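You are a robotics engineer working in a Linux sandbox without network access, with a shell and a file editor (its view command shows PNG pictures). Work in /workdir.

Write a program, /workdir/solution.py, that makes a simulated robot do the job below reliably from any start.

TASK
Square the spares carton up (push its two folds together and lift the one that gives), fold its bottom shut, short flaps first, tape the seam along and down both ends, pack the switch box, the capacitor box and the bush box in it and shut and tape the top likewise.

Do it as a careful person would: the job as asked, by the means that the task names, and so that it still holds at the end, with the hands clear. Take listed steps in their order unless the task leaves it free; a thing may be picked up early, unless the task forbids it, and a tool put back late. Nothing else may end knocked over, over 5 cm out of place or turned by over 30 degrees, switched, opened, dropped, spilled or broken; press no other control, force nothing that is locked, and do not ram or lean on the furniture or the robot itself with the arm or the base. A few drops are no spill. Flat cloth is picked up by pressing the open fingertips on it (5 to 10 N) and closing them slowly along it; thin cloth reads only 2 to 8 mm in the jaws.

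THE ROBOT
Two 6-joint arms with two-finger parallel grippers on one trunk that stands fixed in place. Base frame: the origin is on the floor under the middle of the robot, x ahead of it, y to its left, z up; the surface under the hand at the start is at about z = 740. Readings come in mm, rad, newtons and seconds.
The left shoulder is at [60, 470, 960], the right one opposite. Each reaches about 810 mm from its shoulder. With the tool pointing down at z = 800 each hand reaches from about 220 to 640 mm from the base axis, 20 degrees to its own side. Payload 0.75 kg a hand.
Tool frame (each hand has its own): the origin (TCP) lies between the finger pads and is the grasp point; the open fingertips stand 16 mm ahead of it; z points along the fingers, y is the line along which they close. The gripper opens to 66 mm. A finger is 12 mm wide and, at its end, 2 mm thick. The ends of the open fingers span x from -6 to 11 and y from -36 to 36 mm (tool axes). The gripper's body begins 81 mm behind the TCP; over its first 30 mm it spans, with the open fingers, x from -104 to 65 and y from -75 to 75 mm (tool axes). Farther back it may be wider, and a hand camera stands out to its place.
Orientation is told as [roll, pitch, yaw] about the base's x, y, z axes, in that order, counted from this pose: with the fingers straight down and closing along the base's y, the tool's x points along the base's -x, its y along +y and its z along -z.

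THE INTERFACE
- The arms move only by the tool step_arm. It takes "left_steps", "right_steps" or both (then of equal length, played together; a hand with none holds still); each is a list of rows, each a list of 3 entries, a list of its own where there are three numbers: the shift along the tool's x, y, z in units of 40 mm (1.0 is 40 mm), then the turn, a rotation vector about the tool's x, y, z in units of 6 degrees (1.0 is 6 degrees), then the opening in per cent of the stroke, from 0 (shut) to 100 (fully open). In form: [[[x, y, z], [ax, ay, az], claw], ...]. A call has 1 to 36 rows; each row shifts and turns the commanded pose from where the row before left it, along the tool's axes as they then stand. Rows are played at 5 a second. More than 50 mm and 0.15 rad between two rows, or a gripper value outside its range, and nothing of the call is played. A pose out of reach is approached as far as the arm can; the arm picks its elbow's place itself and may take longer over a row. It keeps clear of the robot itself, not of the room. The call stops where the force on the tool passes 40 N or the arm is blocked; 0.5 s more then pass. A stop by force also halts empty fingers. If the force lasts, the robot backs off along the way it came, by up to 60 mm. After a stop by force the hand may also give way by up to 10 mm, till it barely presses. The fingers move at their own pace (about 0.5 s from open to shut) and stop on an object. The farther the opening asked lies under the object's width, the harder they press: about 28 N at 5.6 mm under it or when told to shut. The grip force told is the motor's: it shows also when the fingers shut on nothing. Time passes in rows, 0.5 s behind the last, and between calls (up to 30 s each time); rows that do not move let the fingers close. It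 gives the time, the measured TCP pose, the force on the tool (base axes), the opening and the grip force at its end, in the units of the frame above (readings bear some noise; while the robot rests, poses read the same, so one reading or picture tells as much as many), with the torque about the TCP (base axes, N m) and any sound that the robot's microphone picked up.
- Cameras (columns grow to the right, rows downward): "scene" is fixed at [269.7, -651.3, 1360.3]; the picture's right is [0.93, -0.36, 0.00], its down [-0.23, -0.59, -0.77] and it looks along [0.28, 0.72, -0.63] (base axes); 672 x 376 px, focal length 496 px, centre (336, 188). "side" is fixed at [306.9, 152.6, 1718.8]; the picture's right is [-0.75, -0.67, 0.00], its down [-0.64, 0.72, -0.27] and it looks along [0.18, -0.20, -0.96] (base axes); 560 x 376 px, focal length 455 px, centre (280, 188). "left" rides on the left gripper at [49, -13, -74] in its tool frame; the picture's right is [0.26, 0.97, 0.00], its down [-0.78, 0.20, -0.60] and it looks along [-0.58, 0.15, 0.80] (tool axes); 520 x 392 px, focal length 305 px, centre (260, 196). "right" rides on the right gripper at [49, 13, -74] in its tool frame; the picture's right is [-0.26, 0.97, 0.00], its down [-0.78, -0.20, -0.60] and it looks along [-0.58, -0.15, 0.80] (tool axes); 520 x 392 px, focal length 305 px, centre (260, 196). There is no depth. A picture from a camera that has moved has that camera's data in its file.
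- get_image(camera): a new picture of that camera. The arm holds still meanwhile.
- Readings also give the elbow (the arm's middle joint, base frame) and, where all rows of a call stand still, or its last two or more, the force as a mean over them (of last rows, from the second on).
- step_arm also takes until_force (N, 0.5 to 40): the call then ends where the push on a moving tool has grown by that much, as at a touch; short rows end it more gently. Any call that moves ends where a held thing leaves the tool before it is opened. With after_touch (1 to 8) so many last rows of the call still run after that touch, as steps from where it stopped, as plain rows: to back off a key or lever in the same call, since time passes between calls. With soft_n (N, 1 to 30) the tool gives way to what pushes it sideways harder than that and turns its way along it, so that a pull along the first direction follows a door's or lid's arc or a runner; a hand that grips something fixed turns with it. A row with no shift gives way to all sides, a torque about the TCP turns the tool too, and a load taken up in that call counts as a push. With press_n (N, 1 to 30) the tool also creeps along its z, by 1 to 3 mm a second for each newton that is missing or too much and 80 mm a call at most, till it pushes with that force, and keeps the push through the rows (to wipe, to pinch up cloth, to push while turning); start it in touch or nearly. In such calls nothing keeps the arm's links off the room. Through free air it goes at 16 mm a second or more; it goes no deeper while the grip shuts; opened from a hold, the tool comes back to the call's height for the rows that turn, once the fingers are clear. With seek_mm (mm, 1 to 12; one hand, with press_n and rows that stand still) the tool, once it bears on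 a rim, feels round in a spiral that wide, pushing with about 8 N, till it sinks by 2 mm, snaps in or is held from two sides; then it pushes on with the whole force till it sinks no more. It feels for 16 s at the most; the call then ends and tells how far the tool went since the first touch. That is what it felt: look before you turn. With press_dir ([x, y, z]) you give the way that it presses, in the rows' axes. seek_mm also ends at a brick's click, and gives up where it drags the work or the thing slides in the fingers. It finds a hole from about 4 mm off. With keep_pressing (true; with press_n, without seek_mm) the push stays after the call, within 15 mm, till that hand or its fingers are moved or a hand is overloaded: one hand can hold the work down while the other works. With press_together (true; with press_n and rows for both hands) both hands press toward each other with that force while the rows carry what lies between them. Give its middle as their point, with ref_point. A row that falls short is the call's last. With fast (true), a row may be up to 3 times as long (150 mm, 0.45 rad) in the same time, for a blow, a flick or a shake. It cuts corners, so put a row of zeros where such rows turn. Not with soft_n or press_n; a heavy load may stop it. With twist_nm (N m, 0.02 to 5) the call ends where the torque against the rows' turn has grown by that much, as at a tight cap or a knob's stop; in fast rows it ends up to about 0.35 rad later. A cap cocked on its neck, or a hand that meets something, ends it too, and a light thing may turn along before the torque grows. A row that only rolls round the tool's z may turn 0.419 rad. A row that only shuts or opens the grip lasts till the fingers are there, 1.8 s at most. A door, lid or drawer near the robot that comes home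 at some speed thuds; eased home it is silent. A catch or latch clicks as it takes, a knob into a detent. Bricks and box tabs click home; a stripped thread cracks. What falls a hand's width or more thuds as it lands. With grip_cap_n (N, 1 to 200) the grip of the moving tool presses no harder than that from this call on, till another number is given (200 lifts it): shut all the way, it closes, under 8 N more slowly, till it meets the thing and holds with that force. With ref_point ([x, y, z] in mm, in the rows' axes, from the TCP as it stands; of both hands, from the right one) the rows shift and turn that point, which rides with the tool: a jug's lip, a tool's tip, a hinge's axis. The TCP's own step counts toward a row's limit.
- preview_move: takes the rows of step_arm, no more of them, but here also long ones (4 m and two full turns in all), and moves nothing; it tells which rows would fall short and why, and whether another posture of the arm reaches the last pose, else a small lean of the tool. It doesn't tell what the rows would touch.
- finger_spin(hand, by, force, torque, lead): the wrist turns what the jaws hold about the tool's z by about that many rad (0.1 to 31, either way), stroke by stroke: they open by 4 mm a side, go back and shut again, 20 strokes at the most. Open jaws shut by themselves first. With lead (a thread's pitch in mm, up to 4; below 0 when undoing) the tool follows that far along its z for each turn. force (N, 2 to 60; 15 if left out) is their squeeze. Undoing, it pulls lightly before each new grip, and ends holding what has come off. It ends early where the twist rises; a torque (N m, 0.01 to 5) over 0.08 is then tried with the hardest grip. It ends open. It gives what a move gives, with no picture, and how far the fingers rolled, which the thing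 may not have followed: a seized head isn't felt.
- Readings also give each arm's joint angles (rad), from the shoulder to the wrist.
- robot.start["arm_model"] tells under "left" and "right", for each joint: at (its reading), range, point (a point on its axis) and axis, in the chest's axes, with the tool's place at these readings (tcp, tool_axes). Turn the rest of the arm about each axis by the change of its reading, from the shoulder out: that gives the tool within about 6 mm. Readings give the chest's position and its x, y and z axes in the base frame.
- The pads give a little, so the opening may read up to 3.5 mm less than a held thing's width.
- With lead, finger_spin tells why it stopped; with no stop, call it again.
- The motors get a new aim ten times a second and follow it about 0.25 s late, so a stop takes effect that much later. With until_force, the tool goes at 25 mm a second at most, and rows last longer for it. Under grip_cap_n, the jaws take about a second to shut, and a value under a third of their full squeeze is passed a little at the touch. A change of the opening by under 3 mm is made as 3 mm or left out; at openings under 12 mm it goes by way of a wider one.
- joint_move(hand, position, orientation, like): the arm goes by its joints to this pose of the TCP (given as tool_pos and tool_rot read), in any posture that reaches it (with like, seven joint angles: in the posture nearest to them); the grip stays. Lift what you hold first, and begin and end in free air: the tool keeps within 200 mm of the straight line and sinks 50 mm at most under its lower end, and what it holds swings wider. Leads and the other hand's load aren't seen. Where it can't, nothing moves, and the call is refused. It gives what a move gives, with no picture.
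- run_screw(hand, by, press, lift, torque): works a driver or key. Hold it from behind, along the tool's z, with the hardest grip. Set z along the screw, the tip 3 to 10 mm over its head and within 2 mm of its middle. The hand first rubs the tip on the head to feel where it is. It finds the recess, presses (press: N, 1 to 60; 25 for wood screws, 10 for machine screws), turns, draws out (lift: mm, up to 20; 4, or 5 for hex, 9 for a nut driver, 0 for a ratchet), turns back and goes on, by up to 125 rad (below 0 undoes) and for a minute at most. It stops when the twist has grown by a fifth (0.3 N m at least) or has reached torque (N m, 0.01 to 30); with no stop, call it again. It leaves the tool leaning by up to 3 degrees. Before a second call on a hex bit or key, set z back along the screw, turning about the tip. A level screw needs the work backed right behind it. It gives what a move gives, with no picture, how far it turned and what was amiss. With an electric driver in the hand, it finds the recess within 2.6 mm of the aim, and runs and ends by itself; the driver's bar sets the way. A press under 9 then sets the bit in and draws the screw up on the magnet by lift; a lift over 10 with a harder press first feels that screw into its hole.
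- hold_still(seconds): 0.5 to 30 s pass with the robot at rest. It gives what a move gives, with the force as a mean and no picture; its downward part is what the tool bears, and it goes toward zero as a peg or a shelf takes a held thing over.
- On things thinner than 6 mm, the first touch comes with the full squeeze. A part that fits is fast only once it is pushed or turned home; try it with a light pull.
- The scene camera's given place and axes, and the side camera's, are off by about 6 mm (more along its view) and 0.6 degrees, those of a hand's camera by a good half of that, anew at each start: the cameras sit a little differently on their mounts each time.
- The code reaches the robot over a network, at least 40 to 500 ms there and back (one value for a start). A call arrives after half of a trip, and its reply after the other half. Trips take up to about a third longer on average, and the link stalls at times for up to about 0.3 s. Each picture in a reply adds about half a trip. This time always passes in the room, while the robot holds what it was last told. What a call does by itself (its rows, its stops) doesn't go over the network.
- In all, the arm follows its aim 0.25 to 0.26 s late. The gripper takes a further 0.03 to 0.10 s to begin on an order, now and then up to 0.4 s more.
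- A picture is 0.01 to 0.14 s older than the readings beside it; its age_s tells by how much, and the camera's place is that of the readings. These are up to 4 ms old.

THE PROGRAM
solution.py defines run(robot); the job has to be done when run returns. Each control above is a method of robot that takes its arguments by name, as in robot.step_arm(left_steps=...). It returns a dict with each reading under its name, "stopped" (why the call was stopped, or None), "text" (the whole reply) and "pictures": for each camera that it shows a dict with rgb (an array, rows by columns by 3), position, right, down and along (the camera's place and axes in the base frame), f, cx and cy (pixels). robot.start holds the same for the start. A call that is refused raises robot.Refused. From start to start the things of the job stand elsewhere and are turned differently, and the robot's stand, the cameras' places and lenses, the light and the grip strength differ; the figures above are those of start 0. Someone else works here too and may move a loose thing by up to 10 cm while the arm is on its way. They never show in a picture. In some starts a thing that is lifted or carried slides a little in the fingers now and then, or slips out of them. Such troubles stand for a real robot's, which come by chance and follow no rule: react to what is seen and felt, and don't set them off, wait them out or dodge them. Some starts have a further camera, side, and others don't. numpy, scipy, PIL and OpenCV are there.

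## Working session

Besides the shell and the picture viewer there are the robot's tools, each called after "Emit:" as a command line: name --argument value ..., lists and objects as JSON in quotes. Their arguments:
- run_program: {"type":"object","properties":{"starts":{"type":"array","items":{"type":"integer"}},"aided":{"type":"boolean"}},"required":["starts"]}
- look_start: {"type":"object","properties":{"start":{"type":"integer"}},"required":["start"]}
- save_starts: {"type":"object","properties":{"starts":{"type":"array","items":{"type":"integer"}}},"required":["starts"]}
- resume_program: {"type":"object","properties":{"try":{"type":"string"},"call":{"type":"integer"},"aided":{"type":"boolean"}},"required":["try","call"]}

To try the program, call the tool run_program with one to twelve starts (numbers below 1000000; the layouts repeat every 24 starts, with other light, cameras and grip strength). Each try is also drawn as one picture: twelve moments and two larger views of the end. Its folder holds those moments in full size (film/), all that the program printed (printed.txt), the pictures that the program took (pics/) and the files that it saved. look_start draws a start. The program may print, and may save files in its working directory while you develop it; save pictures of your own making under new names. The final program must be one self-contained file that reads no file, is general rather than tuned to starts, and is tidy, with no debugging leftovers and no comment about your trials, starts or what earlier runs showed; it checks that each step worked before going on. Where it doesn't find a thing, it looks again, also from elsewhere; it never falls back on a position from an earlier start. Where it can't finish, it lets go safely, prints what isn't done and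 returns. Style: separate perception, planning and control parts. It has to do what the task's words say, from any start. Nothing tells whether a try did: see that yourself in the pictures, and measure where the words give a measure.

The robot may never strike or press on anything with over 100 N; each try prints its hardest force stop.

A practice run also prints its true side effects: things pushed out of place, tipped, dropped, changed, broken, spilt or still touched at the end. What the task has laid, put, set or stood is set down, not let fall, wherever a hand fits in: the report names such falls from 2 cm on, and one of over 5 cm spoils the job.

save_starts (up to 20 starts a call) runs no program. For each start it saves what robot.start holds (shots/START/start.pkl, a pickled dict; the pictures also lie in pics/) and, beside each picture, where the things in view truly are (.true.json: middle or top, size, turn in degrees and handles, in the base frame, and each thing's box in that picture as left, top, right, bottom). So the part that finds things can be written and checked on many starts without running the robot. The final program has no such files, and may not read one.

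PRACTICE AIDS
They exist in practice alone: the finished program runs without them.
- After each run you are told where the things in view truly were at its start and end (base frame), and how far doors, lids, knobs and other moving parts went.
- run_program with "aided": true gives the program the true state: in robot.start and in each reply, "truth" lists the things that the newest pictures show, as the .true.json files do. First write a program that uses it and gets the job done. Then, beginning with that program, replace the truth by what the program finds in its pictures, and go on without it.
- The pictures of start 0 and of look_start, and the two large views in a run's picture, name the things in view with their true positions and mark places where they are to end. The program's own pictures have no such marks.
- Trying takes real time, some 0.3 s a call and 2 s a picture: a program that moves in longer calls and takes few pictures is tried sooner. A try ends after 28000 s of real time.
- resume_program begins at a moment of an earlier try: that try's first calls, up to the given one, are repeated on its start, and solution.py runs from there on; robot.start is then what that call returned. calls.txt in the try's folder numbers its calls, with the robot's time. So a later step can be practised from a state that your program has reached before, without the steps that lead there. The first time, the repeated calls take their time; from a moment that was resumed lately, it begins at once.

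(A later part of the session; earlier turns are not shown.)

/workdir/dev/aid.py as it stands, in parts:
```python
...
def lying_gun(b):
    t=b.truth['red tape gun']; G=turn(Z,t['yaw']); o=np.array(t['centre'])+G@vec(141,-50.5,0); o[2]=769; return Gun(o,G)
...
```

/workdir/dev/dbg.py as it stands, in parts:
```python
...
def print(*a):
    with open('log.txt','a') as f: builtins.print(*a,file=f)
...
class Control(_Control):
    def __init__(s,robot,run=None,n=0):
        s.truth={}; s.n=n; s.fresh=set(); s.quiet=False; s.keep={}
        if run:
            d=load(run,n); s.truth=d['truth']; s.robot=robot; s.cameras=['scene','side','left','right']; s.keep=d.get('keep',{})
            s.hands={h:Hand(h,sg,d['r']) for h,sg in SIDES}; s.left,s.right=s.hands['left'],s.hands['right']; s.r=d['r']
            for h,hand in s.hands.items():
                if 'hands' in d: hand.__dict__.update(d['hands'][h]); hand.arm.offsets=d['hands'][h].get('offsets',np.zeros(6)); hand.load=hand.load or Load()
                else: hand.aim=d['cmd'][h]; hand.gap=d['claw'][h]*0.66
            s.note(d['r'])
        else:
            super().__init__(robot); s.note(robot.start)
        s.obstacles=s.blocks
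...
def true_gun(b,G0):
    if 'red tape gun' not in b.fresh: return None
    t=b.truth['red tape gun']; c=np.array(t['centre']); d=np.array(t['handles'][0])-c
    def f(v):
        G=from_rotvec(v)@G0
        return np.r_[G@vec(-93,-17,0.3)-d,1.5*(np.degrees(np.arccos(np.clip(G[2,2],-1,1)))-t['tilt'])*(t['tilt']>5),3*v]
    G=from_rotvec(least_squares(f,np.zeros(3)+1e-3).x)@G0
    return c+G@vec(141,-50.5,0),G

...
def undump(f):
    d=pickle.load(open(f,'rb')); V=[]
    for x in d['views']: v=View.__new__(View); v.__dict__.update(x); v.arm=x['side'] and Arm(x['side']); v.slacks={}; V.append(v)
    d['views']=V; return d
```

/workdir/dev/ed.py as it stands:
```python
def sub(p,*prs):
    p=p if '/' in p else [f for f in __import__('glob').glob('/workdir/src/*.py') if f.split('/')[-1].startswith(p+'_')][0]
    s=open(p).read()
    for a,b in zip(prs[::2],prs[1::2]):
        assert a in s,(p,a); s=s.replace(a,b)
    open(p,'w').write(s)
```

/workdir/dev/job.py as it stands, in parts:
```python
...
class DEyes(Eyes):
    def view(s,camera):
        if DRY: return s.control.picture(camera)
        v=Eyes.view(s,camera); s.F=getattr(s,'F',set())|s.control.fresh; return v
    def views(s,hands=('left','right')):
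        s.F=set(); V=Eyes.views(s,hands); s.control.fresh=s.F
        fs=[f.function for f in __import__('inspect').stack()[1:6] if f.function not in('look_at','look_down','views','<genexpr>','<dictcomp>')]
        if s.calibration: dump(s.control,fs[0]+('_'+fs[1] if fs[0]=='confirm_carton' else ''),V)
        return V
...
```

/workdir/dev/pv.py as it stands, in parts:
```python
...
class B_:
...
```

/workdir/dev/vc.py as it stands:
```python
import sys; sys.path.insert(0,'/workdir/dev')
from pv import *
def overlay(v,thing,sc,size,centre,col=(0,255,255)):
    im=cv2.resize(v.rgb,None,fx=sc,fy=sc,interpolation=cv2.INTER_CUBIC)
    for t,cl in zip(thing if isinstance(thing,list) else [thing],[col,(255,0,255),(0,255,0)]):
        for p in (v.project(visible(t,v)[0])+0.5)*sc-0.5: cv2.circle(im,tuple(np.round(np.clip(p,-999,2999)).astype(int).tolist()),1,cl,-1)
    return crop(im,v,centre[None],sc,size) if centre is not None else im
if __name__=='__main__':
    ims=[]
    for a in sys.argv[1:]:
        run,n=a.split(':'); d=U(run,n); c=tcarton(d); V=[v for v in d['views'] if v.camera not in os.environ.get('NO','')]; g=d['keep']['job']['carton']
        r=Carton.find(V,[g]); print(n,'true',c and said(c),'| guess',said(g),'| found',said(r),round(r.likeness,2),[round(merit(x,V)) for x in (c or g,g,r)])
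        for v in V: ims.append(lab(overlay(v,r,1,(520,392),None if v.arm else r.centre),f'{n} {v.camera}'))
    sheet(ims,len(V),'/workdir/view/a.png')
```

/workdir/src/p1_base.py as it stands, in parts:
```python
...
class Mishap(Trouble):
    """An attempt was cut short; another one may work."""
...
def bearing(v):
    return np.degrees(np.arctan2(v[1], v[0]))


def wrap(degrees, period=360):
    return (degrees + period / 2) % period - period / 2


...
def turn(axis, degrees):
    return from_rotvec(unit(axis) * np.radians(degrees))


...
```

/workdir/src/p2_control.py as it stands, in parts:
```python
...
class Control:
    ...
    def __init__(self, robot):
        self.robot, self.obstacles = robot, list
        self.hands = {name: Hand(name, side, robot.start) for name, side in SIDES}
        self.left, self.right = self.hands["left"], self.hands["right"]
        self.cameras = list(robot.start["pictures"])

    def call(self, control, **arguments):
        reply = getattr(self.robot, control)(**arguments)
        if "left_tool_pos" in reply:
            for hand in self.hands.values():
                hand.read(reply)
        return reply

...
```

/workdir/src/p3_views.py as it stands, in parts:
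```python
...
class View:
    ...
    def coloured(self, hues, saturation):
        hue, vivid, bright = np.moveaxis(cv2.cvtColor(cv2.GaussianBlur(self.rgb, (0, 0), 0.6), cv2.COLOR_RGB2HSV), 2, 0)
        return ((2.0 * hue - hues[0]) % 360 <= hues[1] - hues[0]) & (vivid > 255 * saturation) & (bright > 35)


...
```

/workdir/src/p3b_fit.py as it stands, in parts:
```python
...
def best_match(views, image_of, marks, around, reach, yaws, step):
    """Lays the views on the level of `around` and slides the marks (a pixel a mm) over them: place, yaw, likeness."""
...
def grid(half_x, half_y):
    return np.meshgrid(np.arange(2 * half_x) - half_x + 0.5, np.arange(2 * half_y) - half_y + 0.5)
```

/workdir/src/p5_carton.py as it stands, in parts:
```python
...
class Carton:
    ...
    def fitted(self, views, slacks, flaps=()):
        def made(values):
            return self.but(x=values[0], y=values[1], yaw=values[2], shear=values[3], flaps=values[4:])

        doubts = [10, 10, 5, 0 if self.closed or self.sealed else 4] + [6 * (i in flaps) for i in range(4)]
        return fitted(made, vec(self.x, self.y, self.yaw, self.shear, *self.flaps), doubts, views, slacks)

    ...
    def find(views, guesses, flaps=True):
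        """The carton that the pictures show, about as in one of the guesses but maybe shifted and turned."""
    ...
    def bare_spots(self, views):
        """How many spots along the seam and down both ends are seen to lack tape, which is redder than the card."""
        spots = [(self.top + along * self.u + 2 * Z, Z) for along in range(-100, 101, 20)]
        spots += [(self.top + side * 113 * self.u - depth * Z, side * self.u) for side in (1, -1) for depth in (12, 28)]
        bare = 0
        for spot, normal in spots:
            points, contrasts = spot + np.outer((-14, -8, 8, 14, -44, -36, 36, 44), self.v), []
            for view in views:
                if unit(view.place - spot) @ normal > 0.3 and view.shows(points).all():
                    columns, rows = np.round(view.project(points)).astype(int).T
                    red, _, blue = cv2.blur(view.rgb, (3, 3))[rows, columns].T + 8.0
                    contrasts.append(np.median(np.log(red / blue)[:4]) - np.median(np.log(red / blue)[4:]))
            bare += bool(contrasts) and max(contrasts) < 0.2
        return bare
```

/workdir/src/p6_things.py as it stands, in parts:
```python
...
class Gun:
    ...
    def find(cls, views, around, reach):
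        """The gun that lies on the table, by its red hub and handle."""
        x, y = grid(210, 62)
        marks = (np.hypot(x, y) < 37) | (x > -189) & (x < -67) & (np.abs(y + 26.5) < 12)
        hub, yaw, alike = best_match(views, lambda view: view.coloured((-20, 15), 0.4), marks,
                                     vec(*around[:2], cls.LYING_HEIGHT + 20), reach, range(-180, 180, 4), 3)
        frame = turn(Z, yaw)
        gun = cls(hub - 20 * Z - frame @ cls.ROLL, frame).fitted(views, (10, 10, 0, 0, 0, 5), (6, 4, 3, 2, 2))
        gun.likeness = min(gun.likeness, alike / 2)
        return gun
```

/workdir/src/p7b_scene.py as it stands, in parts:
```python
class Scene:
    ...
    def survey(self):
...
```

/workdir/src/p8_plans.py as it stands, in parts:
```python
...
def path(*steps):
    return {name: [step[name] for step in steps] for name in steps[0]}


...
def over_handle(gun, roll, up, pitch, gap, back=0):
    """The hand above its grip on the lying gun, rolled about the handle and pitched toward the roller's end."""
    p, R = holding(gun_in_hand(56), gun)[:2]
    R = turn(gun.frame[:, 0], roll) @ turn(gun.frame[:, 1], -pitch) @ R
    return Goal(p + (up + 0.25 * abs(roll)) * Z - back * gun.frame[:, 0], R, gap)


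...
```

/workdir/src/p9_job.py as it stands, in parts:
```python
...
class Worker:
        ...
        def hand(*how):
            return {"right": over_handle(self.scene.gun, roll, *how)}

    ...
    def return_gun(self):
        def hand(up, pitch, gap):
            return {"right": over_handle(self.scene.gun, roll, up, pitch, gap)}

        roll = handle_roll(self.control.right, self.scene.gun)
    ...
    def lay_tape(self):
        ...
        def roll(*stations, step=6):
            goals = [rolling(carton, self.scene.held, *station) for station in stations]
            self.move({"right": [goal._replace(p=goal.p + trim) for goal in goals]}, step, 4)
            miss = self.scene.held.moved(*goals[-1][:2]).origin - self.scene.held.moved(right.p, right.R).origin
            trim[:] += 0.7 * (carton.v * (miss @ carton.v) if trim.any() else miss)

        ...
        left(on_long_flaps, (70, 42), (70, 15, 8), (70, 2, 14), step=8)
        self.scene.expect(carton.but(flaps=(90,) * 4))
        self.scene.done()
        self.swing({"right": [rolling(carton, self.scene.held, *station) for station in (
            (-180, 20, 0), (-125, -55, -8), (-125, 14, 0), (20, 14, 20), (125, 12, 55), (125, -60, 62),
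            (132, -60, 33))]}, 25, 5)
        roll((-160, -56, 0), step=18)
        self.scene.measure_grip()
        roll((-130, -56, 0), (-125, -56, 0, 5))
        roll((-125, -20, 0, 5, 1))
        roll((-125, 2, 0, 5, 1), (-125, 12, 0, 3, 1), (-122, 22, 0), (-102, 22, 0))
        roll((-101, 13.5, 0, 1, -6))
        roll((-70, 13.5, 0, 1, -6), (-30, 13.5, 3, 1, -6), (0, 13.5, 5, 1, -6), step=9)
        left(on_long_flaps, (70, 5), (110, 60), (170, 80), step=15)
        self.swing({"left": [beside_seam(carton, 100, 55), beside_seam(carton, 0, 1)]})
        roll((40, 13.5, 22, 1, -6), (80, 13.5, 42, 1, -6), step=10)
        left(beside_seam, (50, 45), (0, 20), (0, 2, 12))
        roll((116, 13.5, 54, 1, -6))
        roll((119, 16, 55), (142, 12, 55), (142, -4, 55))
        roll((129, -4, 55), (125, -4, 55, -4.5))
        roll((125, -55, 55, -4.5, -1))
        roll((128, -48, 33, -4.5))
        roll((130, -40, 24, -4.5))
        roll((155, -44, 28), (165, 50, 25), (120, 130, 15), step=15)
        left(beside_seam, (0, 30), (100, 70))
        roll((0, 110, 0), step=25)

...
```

View /workdir/view/a.png

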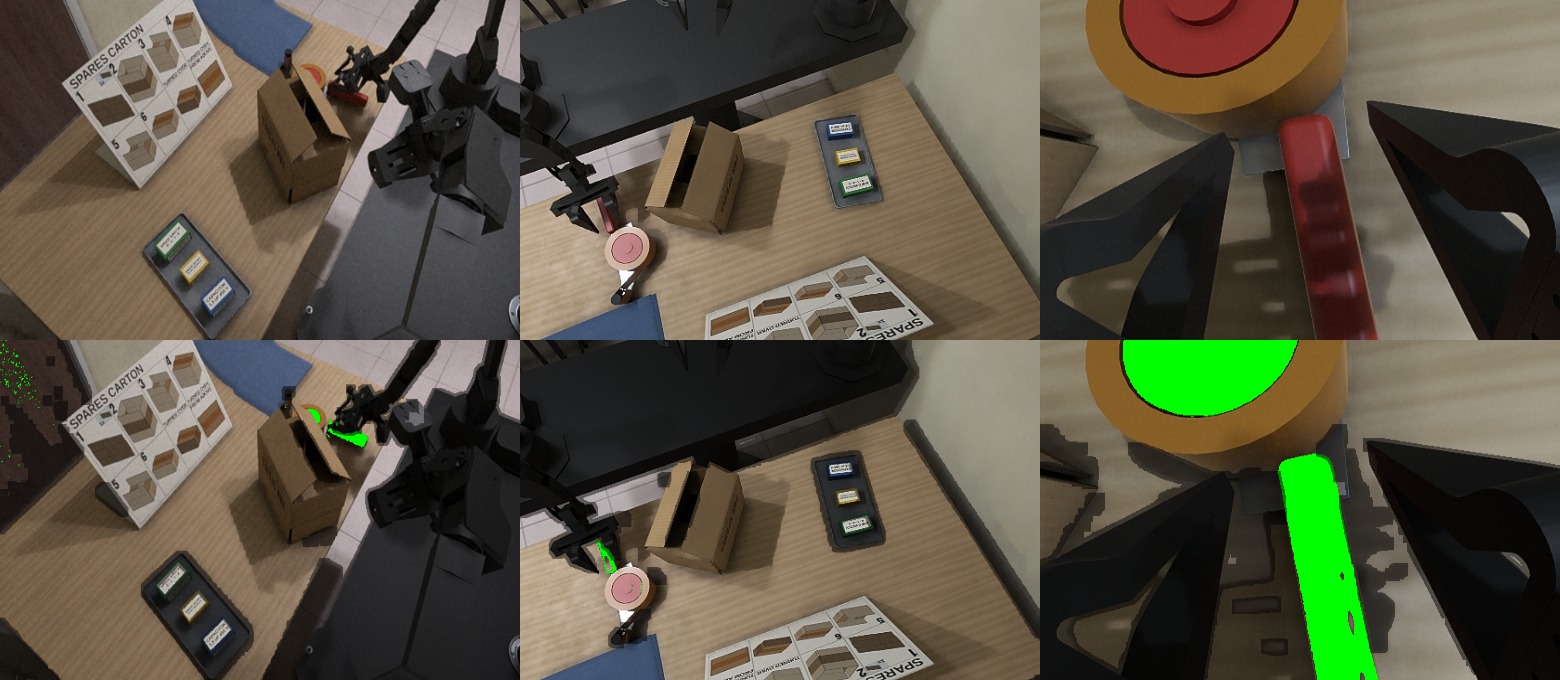

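```bash
cd /workdir; cat dev/tr.py; python3 dev/tr.py 073_start9 152 195; python3 dev/tr.py 073_start11 152 196
```

```text
"""true roller track: tr.py run from to"""
import sys; sys.path.insert(0,'/workdir/dev')
import os; os.chdir('/tmp')
from job import *
import builtins
P=builtins.print
run=sys.argv[1]; prev=None
for n in range(int(sys.argv[2]),int(sys.argv[3])+1):
    d=pickle.load(open(f'/workdir/runs/{run}/st/{n}.pkl','rb')); J=d['keep']['job']; r=d['r']
    if not J['held'] or r['t']==prev: continue
    prev=r['t']; h=d['hands']['right']; c=J['carton']; held=J['held']
    A=np.column_stack([c.u,c.v,Z]); g=held.moved(h['p'],h['R']); gp=g.pried(h['push'])
    arm=Arm(-1); want=held.moved(*arm.pose(h['q'])).pried(h['push'])
    lean=lambda G: np.degrees(np.arctan2(-G[:,0]@c.u,-G[2,0]))
    s=f"#{n} want{I((want.origin-c.top)@A)} l{lean(want.frame):.0f} push{I(h['push']@A)} model{I((gp.origin-c.top)@A)} l{lean(gp.frame):.0f} F{I(h['force']@A)}"
    class B: fresh={t['name'].replace('spares carton ','') for t in r.get('truth') or []}; truth=d['truth']
    t=true_gun(B,gp.frame); bx=box(B); top=bx[0]+48*Z if bx else c.top
    if t: s+=f"  TRUE{I((t[0]-top)@A)} l{lean(t[1]):.0f}"
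    if bx: s+=f" box{I((top-c.top)@A)}"
    m=re.search(r'heard: ([^\n]*)',r.get('text',''))
    P(s,m.group(1) if m else '')
#153 want[-326 -156 -72] l99 push[0 0 0] model[-324 -149 -78] l99 F[-1 2 -6]  TRUE[-325 -148 -99] l89 box[-1 1 0] 
#154 want[-326 -156 -72] l99 push[0 0 0] model[-325 -151 -78] l98 F[-1 0 -7]  TRUE[-325 -148 -99] l89 box[-1 1 0] 
#155 want[-319 -160 -9] l104 push[0 0 0] model[-319 -156 -18] l103 F[-2 2 -7]  TRUE[-317 -156 -18] l101 box[-1 1 0] 
#156 want[-319 -160 -9] l104 push[0 0 0] model[-319 -157 -18] l103 F[-1 1 -8]  TRUE[-317 -156 -18] l101 box[-1 1 0] 
#161 want[-319 -160 -9] l104 push[0 0 0] model[-319 -157 -18] l103 F[-1 2 -7]  TRUE[-318 -155 -18] l101 box[0 0 0] 
#162 want[-180 0 20] l-0 push[0 0 0] model[-177 3 17] l-0 F[4 -4 -7]  TRUE[-176 9 22] l-0 box[0 0 0] 
#163 want[-160 0 -56] l-0 push[0 0 0] model[-156 1 -64] l-1 F[-3 5 -3]  TRUE[-155 4 -59] l-0 box[0 0 0] 
#168 want[-128 -1 -51] l0 push[5 0 0] model[-123 4 -53] l-0 F[0 -5 -5]  TRUE[-128 7 -55] l2 box[0 0 0] 
#169 want[-128 -3 -15] l0 push[5 0 1] model[-121 3 -20] l-1 F[-5 1 -7]  TRUE[-125 4 -22] l2 box[0 0 0] 
#170 want[-105 -5 27] l-0 push[0 0 0] model[-104 -4 20] l-0 F[-1 2 -4]  TRUE[-108 -5 18] l2 box[0 0 0] 
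#171 want[-104 -2 19] l0 push[1 0 -6] model[-102 1 16] l-0 F[-3 1 5]  TRUE[-105 -1 14] l1 box[0 0 0] rip
#172 want[-3 -2 19] l5 push[1 0 -6] model[1 -2 16] l5 F[-2 2 4]  TRUE[-1 -4 14] l6 box[0 0 0] rip, rip, rip
#173 want[-3 -2 19] l5 push[1 0 -6] model[1 -2 15] l5 F[-1 3 3]  TRUE[-1 -4 14] l6 box[-1 0 0] 
#174 want[-3 -2 19] l5 push[1 0 -6] model[1 -2 16] l5 F[-1 2 2]  TRUE[-1 -4 14] l6 box[-1 0 0] 
#175 want[78 -1 18] l42 push[1 0 -6] model[79 -1 16] l42 F[-3 -3 1]  TRUE[79 -3 14] l41 box[-1 0 0] rip, rip, rip
#176 want[78 -1 18] l42 push[1 0 -6] model[80 -1 15] l42 F[-1 -3 2]  TRUE[79 -3 14] l42 box[-1 -1 0] 
#177 want[114 0 18] l54 push[1 0 -6] model[124 -6 3] l52 F[-4 -4 -5]  TRUE[127 -5 -3] l50 box[-1 -1 0] rip
#178 want[139 4 1] l55 push[0 0 0] model[141 5 0] l55 F[1 1 -3]  TRUE[133 7 4] l57 box[-1 -1 0] 
#179 want[122 1 2] l55 push[-5 0 0] model[128 5 0] l55 F[7 2 -2]  TRUE[125 4 1] l55 box[-1 -1 0] rip
#180 want[122 -3 -49] l55 push[-5 0 -1] model[124 0 -53] l55 F[4 -1 -2]  TRUE[125 0 -55] l54 box[-2 -1 0] rip
#181 want[125 -2 -43] l33 push[-5 0 0] model[130 -1 -51] l33 F[7 3 -7]  TRUE[131 -2 -51] l32 box[-2 -1 0] snap
#182 want[127 -2 -35] l24 push[-5 0 0] model[132 -1 -42] l24 F[8 4 -5]  TRUE[135 -2 -43] l23 box[-2 -1 0] 
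#183 want[117 -2 135] l15 push[0 0 0] model[116 -3 130] l15 F[-1 -3 -7]  TRUE[131 -3 128] l11 box[-2 -1 0] 
#184 want[117 -2 135] l15 push[0 0 0] model[117 -3 130] l15 F[-1 -3 -6]  TRUE[128 -4 128] l11 box[-1 1 0] 
#185 want[-3 1 115] l0 push[0 0 0] model[-1 -1 110] l-1 F[1 -4 -9]  TRUE[4 -2 108] l-1 box[-1 1 0] 
#186 want[-344 -151 -12] l101 push[0 0 0] model[-342 -145 -22] l100 F[0 1 -2]  TRUE[-345 -143 -16] l102 box[-1 1 0] 
#187 want[-348 -148 -116] l86 push[0 0 0] model[-345 -141 -124] l85 F[1 -1 -2]  TRUE[-350 -140 -118] l87 box[-1 1 0] 
#188 want[-345 -150 -189] l72 push[0 0 0] model[-344 -142 -191] l72 F[3 -2 0]  TRUE[-349 -133 -146] l90 box[-1 1 0] 
#154 want[-308 -144 -72] l99 push[0 0 0] model[-306 -140 -77] l98 F[-1 2 -8]  TRUE[-308 -140 -95] l90 box[0 0 0] 
#155 want[-308 -144 -72] l99 push[0 0 0] model[-307 -140 -74] l98 F[-1 2 -6]  TRUE[-308 -140 -94] l90 box[0 0 0] 
#156 want[-301 -147 -9] l103 push[0 0 0] model[-301 -144 -16] l102 F[-1 3 -6]  TRUE[-299 -146 -14] l102 box[0 0 0] 
#157 want[-301 -147 -9] l103 push[0 0 0] model[-301 -145 -16] l102 F[-1 2 -7]  TRUE[-299 -146 -13] l102 box[0 0 0] 
#162 want[-301 -147 -9] l103 push[0 0 0] model[-300 -145 -15] l102 F[0 2 -7]  TRUE[-299 -146 -13] l102 box[0 -1 1] 
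#163 want[-180 0 20] l-0 push[0 0 0] model[-178 -1 18] l-0 F[4 -4 -6]  TRUE[-179 -5 20] l-0 box[0 -2 0] 
#164 want[-160 0 -56] l-0 push[0 0 0] model[-157 2 -62] l-1 F[-3 5 -3]  TRUE[-159 1 -61] l0 box[0 -2 0] 
#169 want[-127 -1 -52] l0 push[5 0 0] model[-130 -2 -56] l0 F[-3 -4 -6]  TRUE[-127 2 -52] l0 box[0 -2 0] 
#170 want[-128 0 -16] l0 push[5 0 1] model[-128 1 -22] l-0 F[-5 -1 -7]  TRUE[-127 4 -19] l0 box[0 -2 0] rip
#171 want[-104 -1 27] l-0 push[0 0 0] model[-104 -1 21] l-0 F[-3 6 -3]  TRUE[-108 4 22] l1 box[0 -2 0] rip
#172 want[-103 0 18] l0 push[1 0 -6] model[-100 0 13] l-0 F[-3 4 2]  TRUE[-102 -2 14] l0 box[0 -2 0] 
#173 want[-2 1 18] l5 push[1 0 -6] model[3 -2 11] l4 F[-2 4 1]  TRUE[0 3 14] l5 box[0 -2 0] rip, rip
#174 want[-2 1 18] l5 push[1 0 -6] model[3 -1 12] l4 F[-1 5 2]  TRUE[1 1 14] l5 box[0 -1 0] rip
#175 want[-2 1 18] l5 push[1 0 -6] model[3 -2 11] l4 F[-1 3 1]  TRUE[-1 1 14] l5 box[0 0 0] 
#176 want[78 2 18] l42 push[1 0 -6] model[80 2 15] l42 F[-2 -3 2]  TRUE[85 2 14] l40 box[0 -1 1] rip, rip
#177 want[78 2 18] l42 push[1 0 -6] model[80 2 16] l42 F[-2 -3 1]  TRUE[87 5 14] l39 box[0 -3 0] 
#178 want[114 1 18] l54 push[1 0 -6] model[124 -7 0] l52 F[-2 -2 -5]  TRUE[133 -5 -5] l49 box[0 -3 1] rip
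#179 want[140 5 1] l55 push[0 0 0] model[142 7 0] l55 F[0 0 -3]  TRUE[139 9 6] l56 box[0 -3 1] 
#180 want[122 1 1] l55 push[-4 0 0] model[108 3 2] l56 F[1 4 -4]  TRUE[99 4 14] l60 box[-1 -3 0] 
#181 want[122 -1 -50] l55 push[-4 0 -1] model[98 10 -18] l60 F[2 0 10]  TRUE[80 8 13] l71 box[-1 -3 0] rip
#182 want[125 -8 -43] l33 push[-4 0 0] model[101 8 -13] l37 F[3 3 9]  TRUE[67 5 15] l50 box[-1 -3 0] rip
#183 want[128 -14 -35] l24 push[-4 0 0] model[101 4 -7] l28 F[2 1 10]  TRUE[63 1 14] l40 box[-1 -3 0] 
#184 want[118 -16 134] l15 push[0 0 0] model[117 -17 129] l15 F[0 -1 -7]  TRUE[119 -14 132] l14 box[-1 -3 0] rip, snap
#185 want[118 -16 134] l15 push[0 0 0] model[117 -17 129] l15 F[0 -1 -7]  TRUE[118 -16 133] l15 box[-1 -1 1] 
#186 want[-2 -4 114] l0 push[0 0 0] model[-3 -6 110] l-0 F[1 -5 -8]  TRUE[-1 -2 113] l-0 box[-1 -1 1] 
#187 want[-328 -135 -2] l103 push[0 0 0] model[-327 -131 -9] l103 F[1 0 -3]  TRUE[-326 -137 -13] l102 box[-1 -1 0] 
#188 want[-335 -133 -108] l88 push[0 0 0] model[-331 -128 -113] l88 F[1 -2 -3]  TRUE[-329 -132 -111] l88 box[-1 -1 0] 
#189 want[-333 -134 -182] l75 push[0 0 0] model[-332 -128 -180] l76 F[1 -2 0]  TRUE[-330 -129 -144] l89 box[-1 -1 0] 
```

```bash
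cd /workdir; cat > /tmp/e.py <<'E'
import sys; sys.path.insert(0,'/workdir/dev')
from ed import sub
sub('p9','''        roll((-130, -56, 0), (-125, -56, 0, 5))
        roll((-125, -20, 0, 5, 1))
        roll((-125, 2, 0, 5, 1), (-125, 12, 0, 3, 1), (-122, 22, 0), (-102, 22, 0))
        roll((-101, 13.5, 0, 1, -6))
''','''        for force in (6.5, 8.5, 10.5):
            roll((-133, -58, 0), (-125, -58, 0, force))
            self.control.heard = ""
            roll((-125, -20, 0, force, 1))
            if "rip" in self.control.heard:
                break
            roll((-135, -20, 0))
        else:
            raise Mishap("the tape does not take")
        roll((-125, 2, 0, force, 1), (-125, 12, 0, 3, 1), (-122, 22, 0), (-99, 22, 0))
        roll((-97, 13.5, 0, 1, -6))
''','''        roll((119, 16, 55), (142, 12, 55), (142, -4, 55))
        roll((129, -4, 55), (125, -4, 55, -4.5))
        roll((125, -55, 55, -4.5, -1))
''','''        roll((122, 14, 55), (142, 10, 55), (142, -15, 55))
        roll((129, -15, 55), (125, -15, 55, -5))
        roll((125, -63, 55, -5, -1), (125, -52, 53, -5))
''','''        def hand(up, pitch, gap):
            return {"right": over_handle(self.scene.gun, roll, up, pitch, gap)}
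''','''        def hand(up, pitch, gap):
            return {"right": over_handle(self.scene.gun, roll, up, pitch, gap, 10)}
''')
sub('p2','''        self.robot, self.obstacles = robot, list
''','''        self.robot, self.obstacles, self.heard = robot, list, ""
''','''        reply = getattr(self.robot, control)(**arguments)
''','''        reply = getattr(self.robot, control)(**arguments)
        self.heard += str(reply.get("heard", ""))
''')
sub('p5','max(contrasts) < 0.2','max(contrasts) < 0.11','for depth in (12, 28)','for depth in (10, 30)')
sub('p6','''        x, y = grid(210, 62)
        marks = (np.hypot(x, y) < 37) | (x > -189) & (x < -67) & (np.abs(y + 26.5) < 12)
        hub, yaw, alike = best_match(views, lambda view: view.coloured((-20, 15), 0.4), marks,
                                     vec(*around[:2], cls.LYING_HEIGHT + 20), reach, range(-180, 180, 4), 3)
        frame = turn(Z, yaw)
        gun = cls(hub - 20 * Z - frame @ cls.ROLL, frame).fitted(views, (10, 10, 0, 0, 0, 5), (6, 4, 3, 2, 2))
        gun.likeness = min(gun.likeness, alike / 2)
        return gun
''','''        def by_colour(some, saturation):
            hub, yaw, alike = best_match(some, lambda view: view.coloured((-20, 15), saturation), marks,
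                                         vec(*around[:2], cls.LYING_HEIGHT + 20), reach, range(-180, 180, 4), 3)
            frame = turn(Z, yaw)
            gun = cls(hub - 20 * Z - frame @ cls.ROLL, frame).fitted(views, (10, 10, 0, 0, 0, 5), (6, 4, 3, 2, 2))
            gun.likeness = min(gun.likeness, alike / 2)
            return gun

        x, y = grid(210, 62)
        marks = (np.hypot(x, y) < 37) | (x > -189) & (x < -67) & (np.abs(y + 26.5) < 12)
        return max(by_colour(views, 0.4), by_colour(views, 0.24), by_colour(views[-1:], 0.4), key=lambda gun: gun.likeness)
''')
sub('/workdir/dev/dbg.py',"s.truth={}; s.n=n;","s.heard=''; s.truth={}; s.n=n;")
E
python3 /tmp/e.py; cat > /tmp/g.py <<'E'
import sys; sys.path.insert(0,'/workdir/dev')
from vc import *
import builtins
for f in sorted(glob.glob('/workdir/runs/073_start*/obs/15?_confirm_gun.pkl')+glob.glob('/workdir/runs/07[123]_start*/obs/*survey.pkl')):
    d=undump(f); V=d['views']; b=B_(d)
    if 'red tape gun' not in b.truth: continue
    tg=lying_gun(b); t=time.time()
    if 'survey' in f: V=V[len(V)//2:]; g=Gun.find(V,vec(450,-350,740),300)
    else: g=Gun.find(V,tg.at(Gun.ROLL),140)
    builtins.print(f[14:45],[v.camera for v in V],round(g.likeness,2),(g.origin-tg.origin),round(wrap(bearing(g.frame[:,0])-bearing(tg.frame[:,0])),1),round(time.time()-t,1))
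E
cd /tmp; timeout 500 python3 /tmp/g.py
```

```text
071_start1/obs/031_survey.pkl ['scene', 'side', 'left', 'right'] 0.12 [ 169.7 -165.5    0. ] 8.9 3.5
071_start11/obs/031_survey.pkl ['scene', 'side', 'left', 'right'] 0.2 [ 315.8 -186.4    0. ] 30.4 2.5
071_start19/obs/031_survey.pkl ['scene', 'side', 'left', 'right'] 0.19 [ -98.1 -440.4    0. ] -79.8 4.0
071_start6/obs/031_survey.pkl ['scene', 'side', 'left', 'right'] 0.09 [  71.8 -178.6    0. ] -58.9 3.2
071_start7/obs/031_survey.pkl ['scene', 'side', 'left', 'right'] 0.11 [ -19.3 -436.9    0. ] -74.1 3.3
071_start9/obs/031_survey.pkl ['scene', 'side', 'left', 'right'] 0.07 [ 187.3 -127.5    0. ] -5.1 3.9
072_start1/obs/031_survey.pkl ['scene', 'side', 'left', 'right'] 0.29 [2.  1.3 0. ] 0.3 3.3
072_start11/obs/031_survey.pkl ['scene', 'side', 'left', 'right'] 0.34 [3.3 0.8 0. ] 0.9 3.3
072_start19/obs/031_survey.pkl ['scene', 'side', 'left', 'right'] 0.31 [1.6 1.6 0. ] 0.5 3.7
072_start6/obs/031_survey.pkl ['scene', 'side', 'left', 'right'] 0.26 [ -3.1 -11.5   0. ] -6.3 3.6
072_start7/obs/031_survey.pkl ['scene', 'side', 'left', 'right'] 0.35 [-1.5 -0.6  0. ] -0.2 3.9
072_start9/obs/031_survey.pkl ['scene', 'side', 'left', 'right'] 0.29 [-1.7 -1.3  0. ] -0.4 3.8
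073_start1/obs/031_survey.pkl ['scene', 'side', 'left', 'right'] 0.29 [2.3 1.3 0. ] 0.3 4.1
073_start1/obs/151_confirm_gun. ['scene', 'side', 'right'] 0.3 [1.4 1.6 0. ] 0.2 1.5
073_start11/obs/031_survey.pkl ['scene', 'side', 'left', 'right'] 0.33 [3.5 1.1 0. ] 1.0 3.9
073_start11/obs/151_confirm_gun ['scene', 'side', 'right'] 0.37 [1.2 0.5 0. ] 0.4 1.9
073_start19/obs/031_survey.pkl ['scene', 'side', 'left', 'right'] 0.33 [1.8 1.7 0. ] 0.6 3.7
073_start19/obs/151_confirm_gun ['scene', 'side', 'right'] 0.32 [2.5 1.4 0. ] 0.8 2.1
073_start6/obs/031_survey.pkl ['scene', 'side', 'left', 'right'] 0.27 [ -3.2 -11.4   0. ] -6.3 3.4
073_start6/obs/150_confirm_gun. ['scene', 'side', 'right'] 0.25 [0.6 2.2 0. ] 0.3 1.6
073_start7/obs/031_survey.pkl ['scene', 'side', 'left', 'right'] 0.34 [-1.4 -1.1  0. ] -0.1 3.8
073_start7/obs/151_confirm_gun. ['scene', 'side', 'right'] 0.3 [-1.7 -0.8  0. ] -0.3 1.8
073_start9/obs/031_survey.pkl ['scene', 'side', 'left', 'right'] 0.29 [-1.6 -1.4  0. ] -0.4 3.3
073_start9/obs/150_confirm_gun. ['scene', 'side', 'right'] 0.32 [-2.3 -1.1  0. ] -0.5 1.6
```

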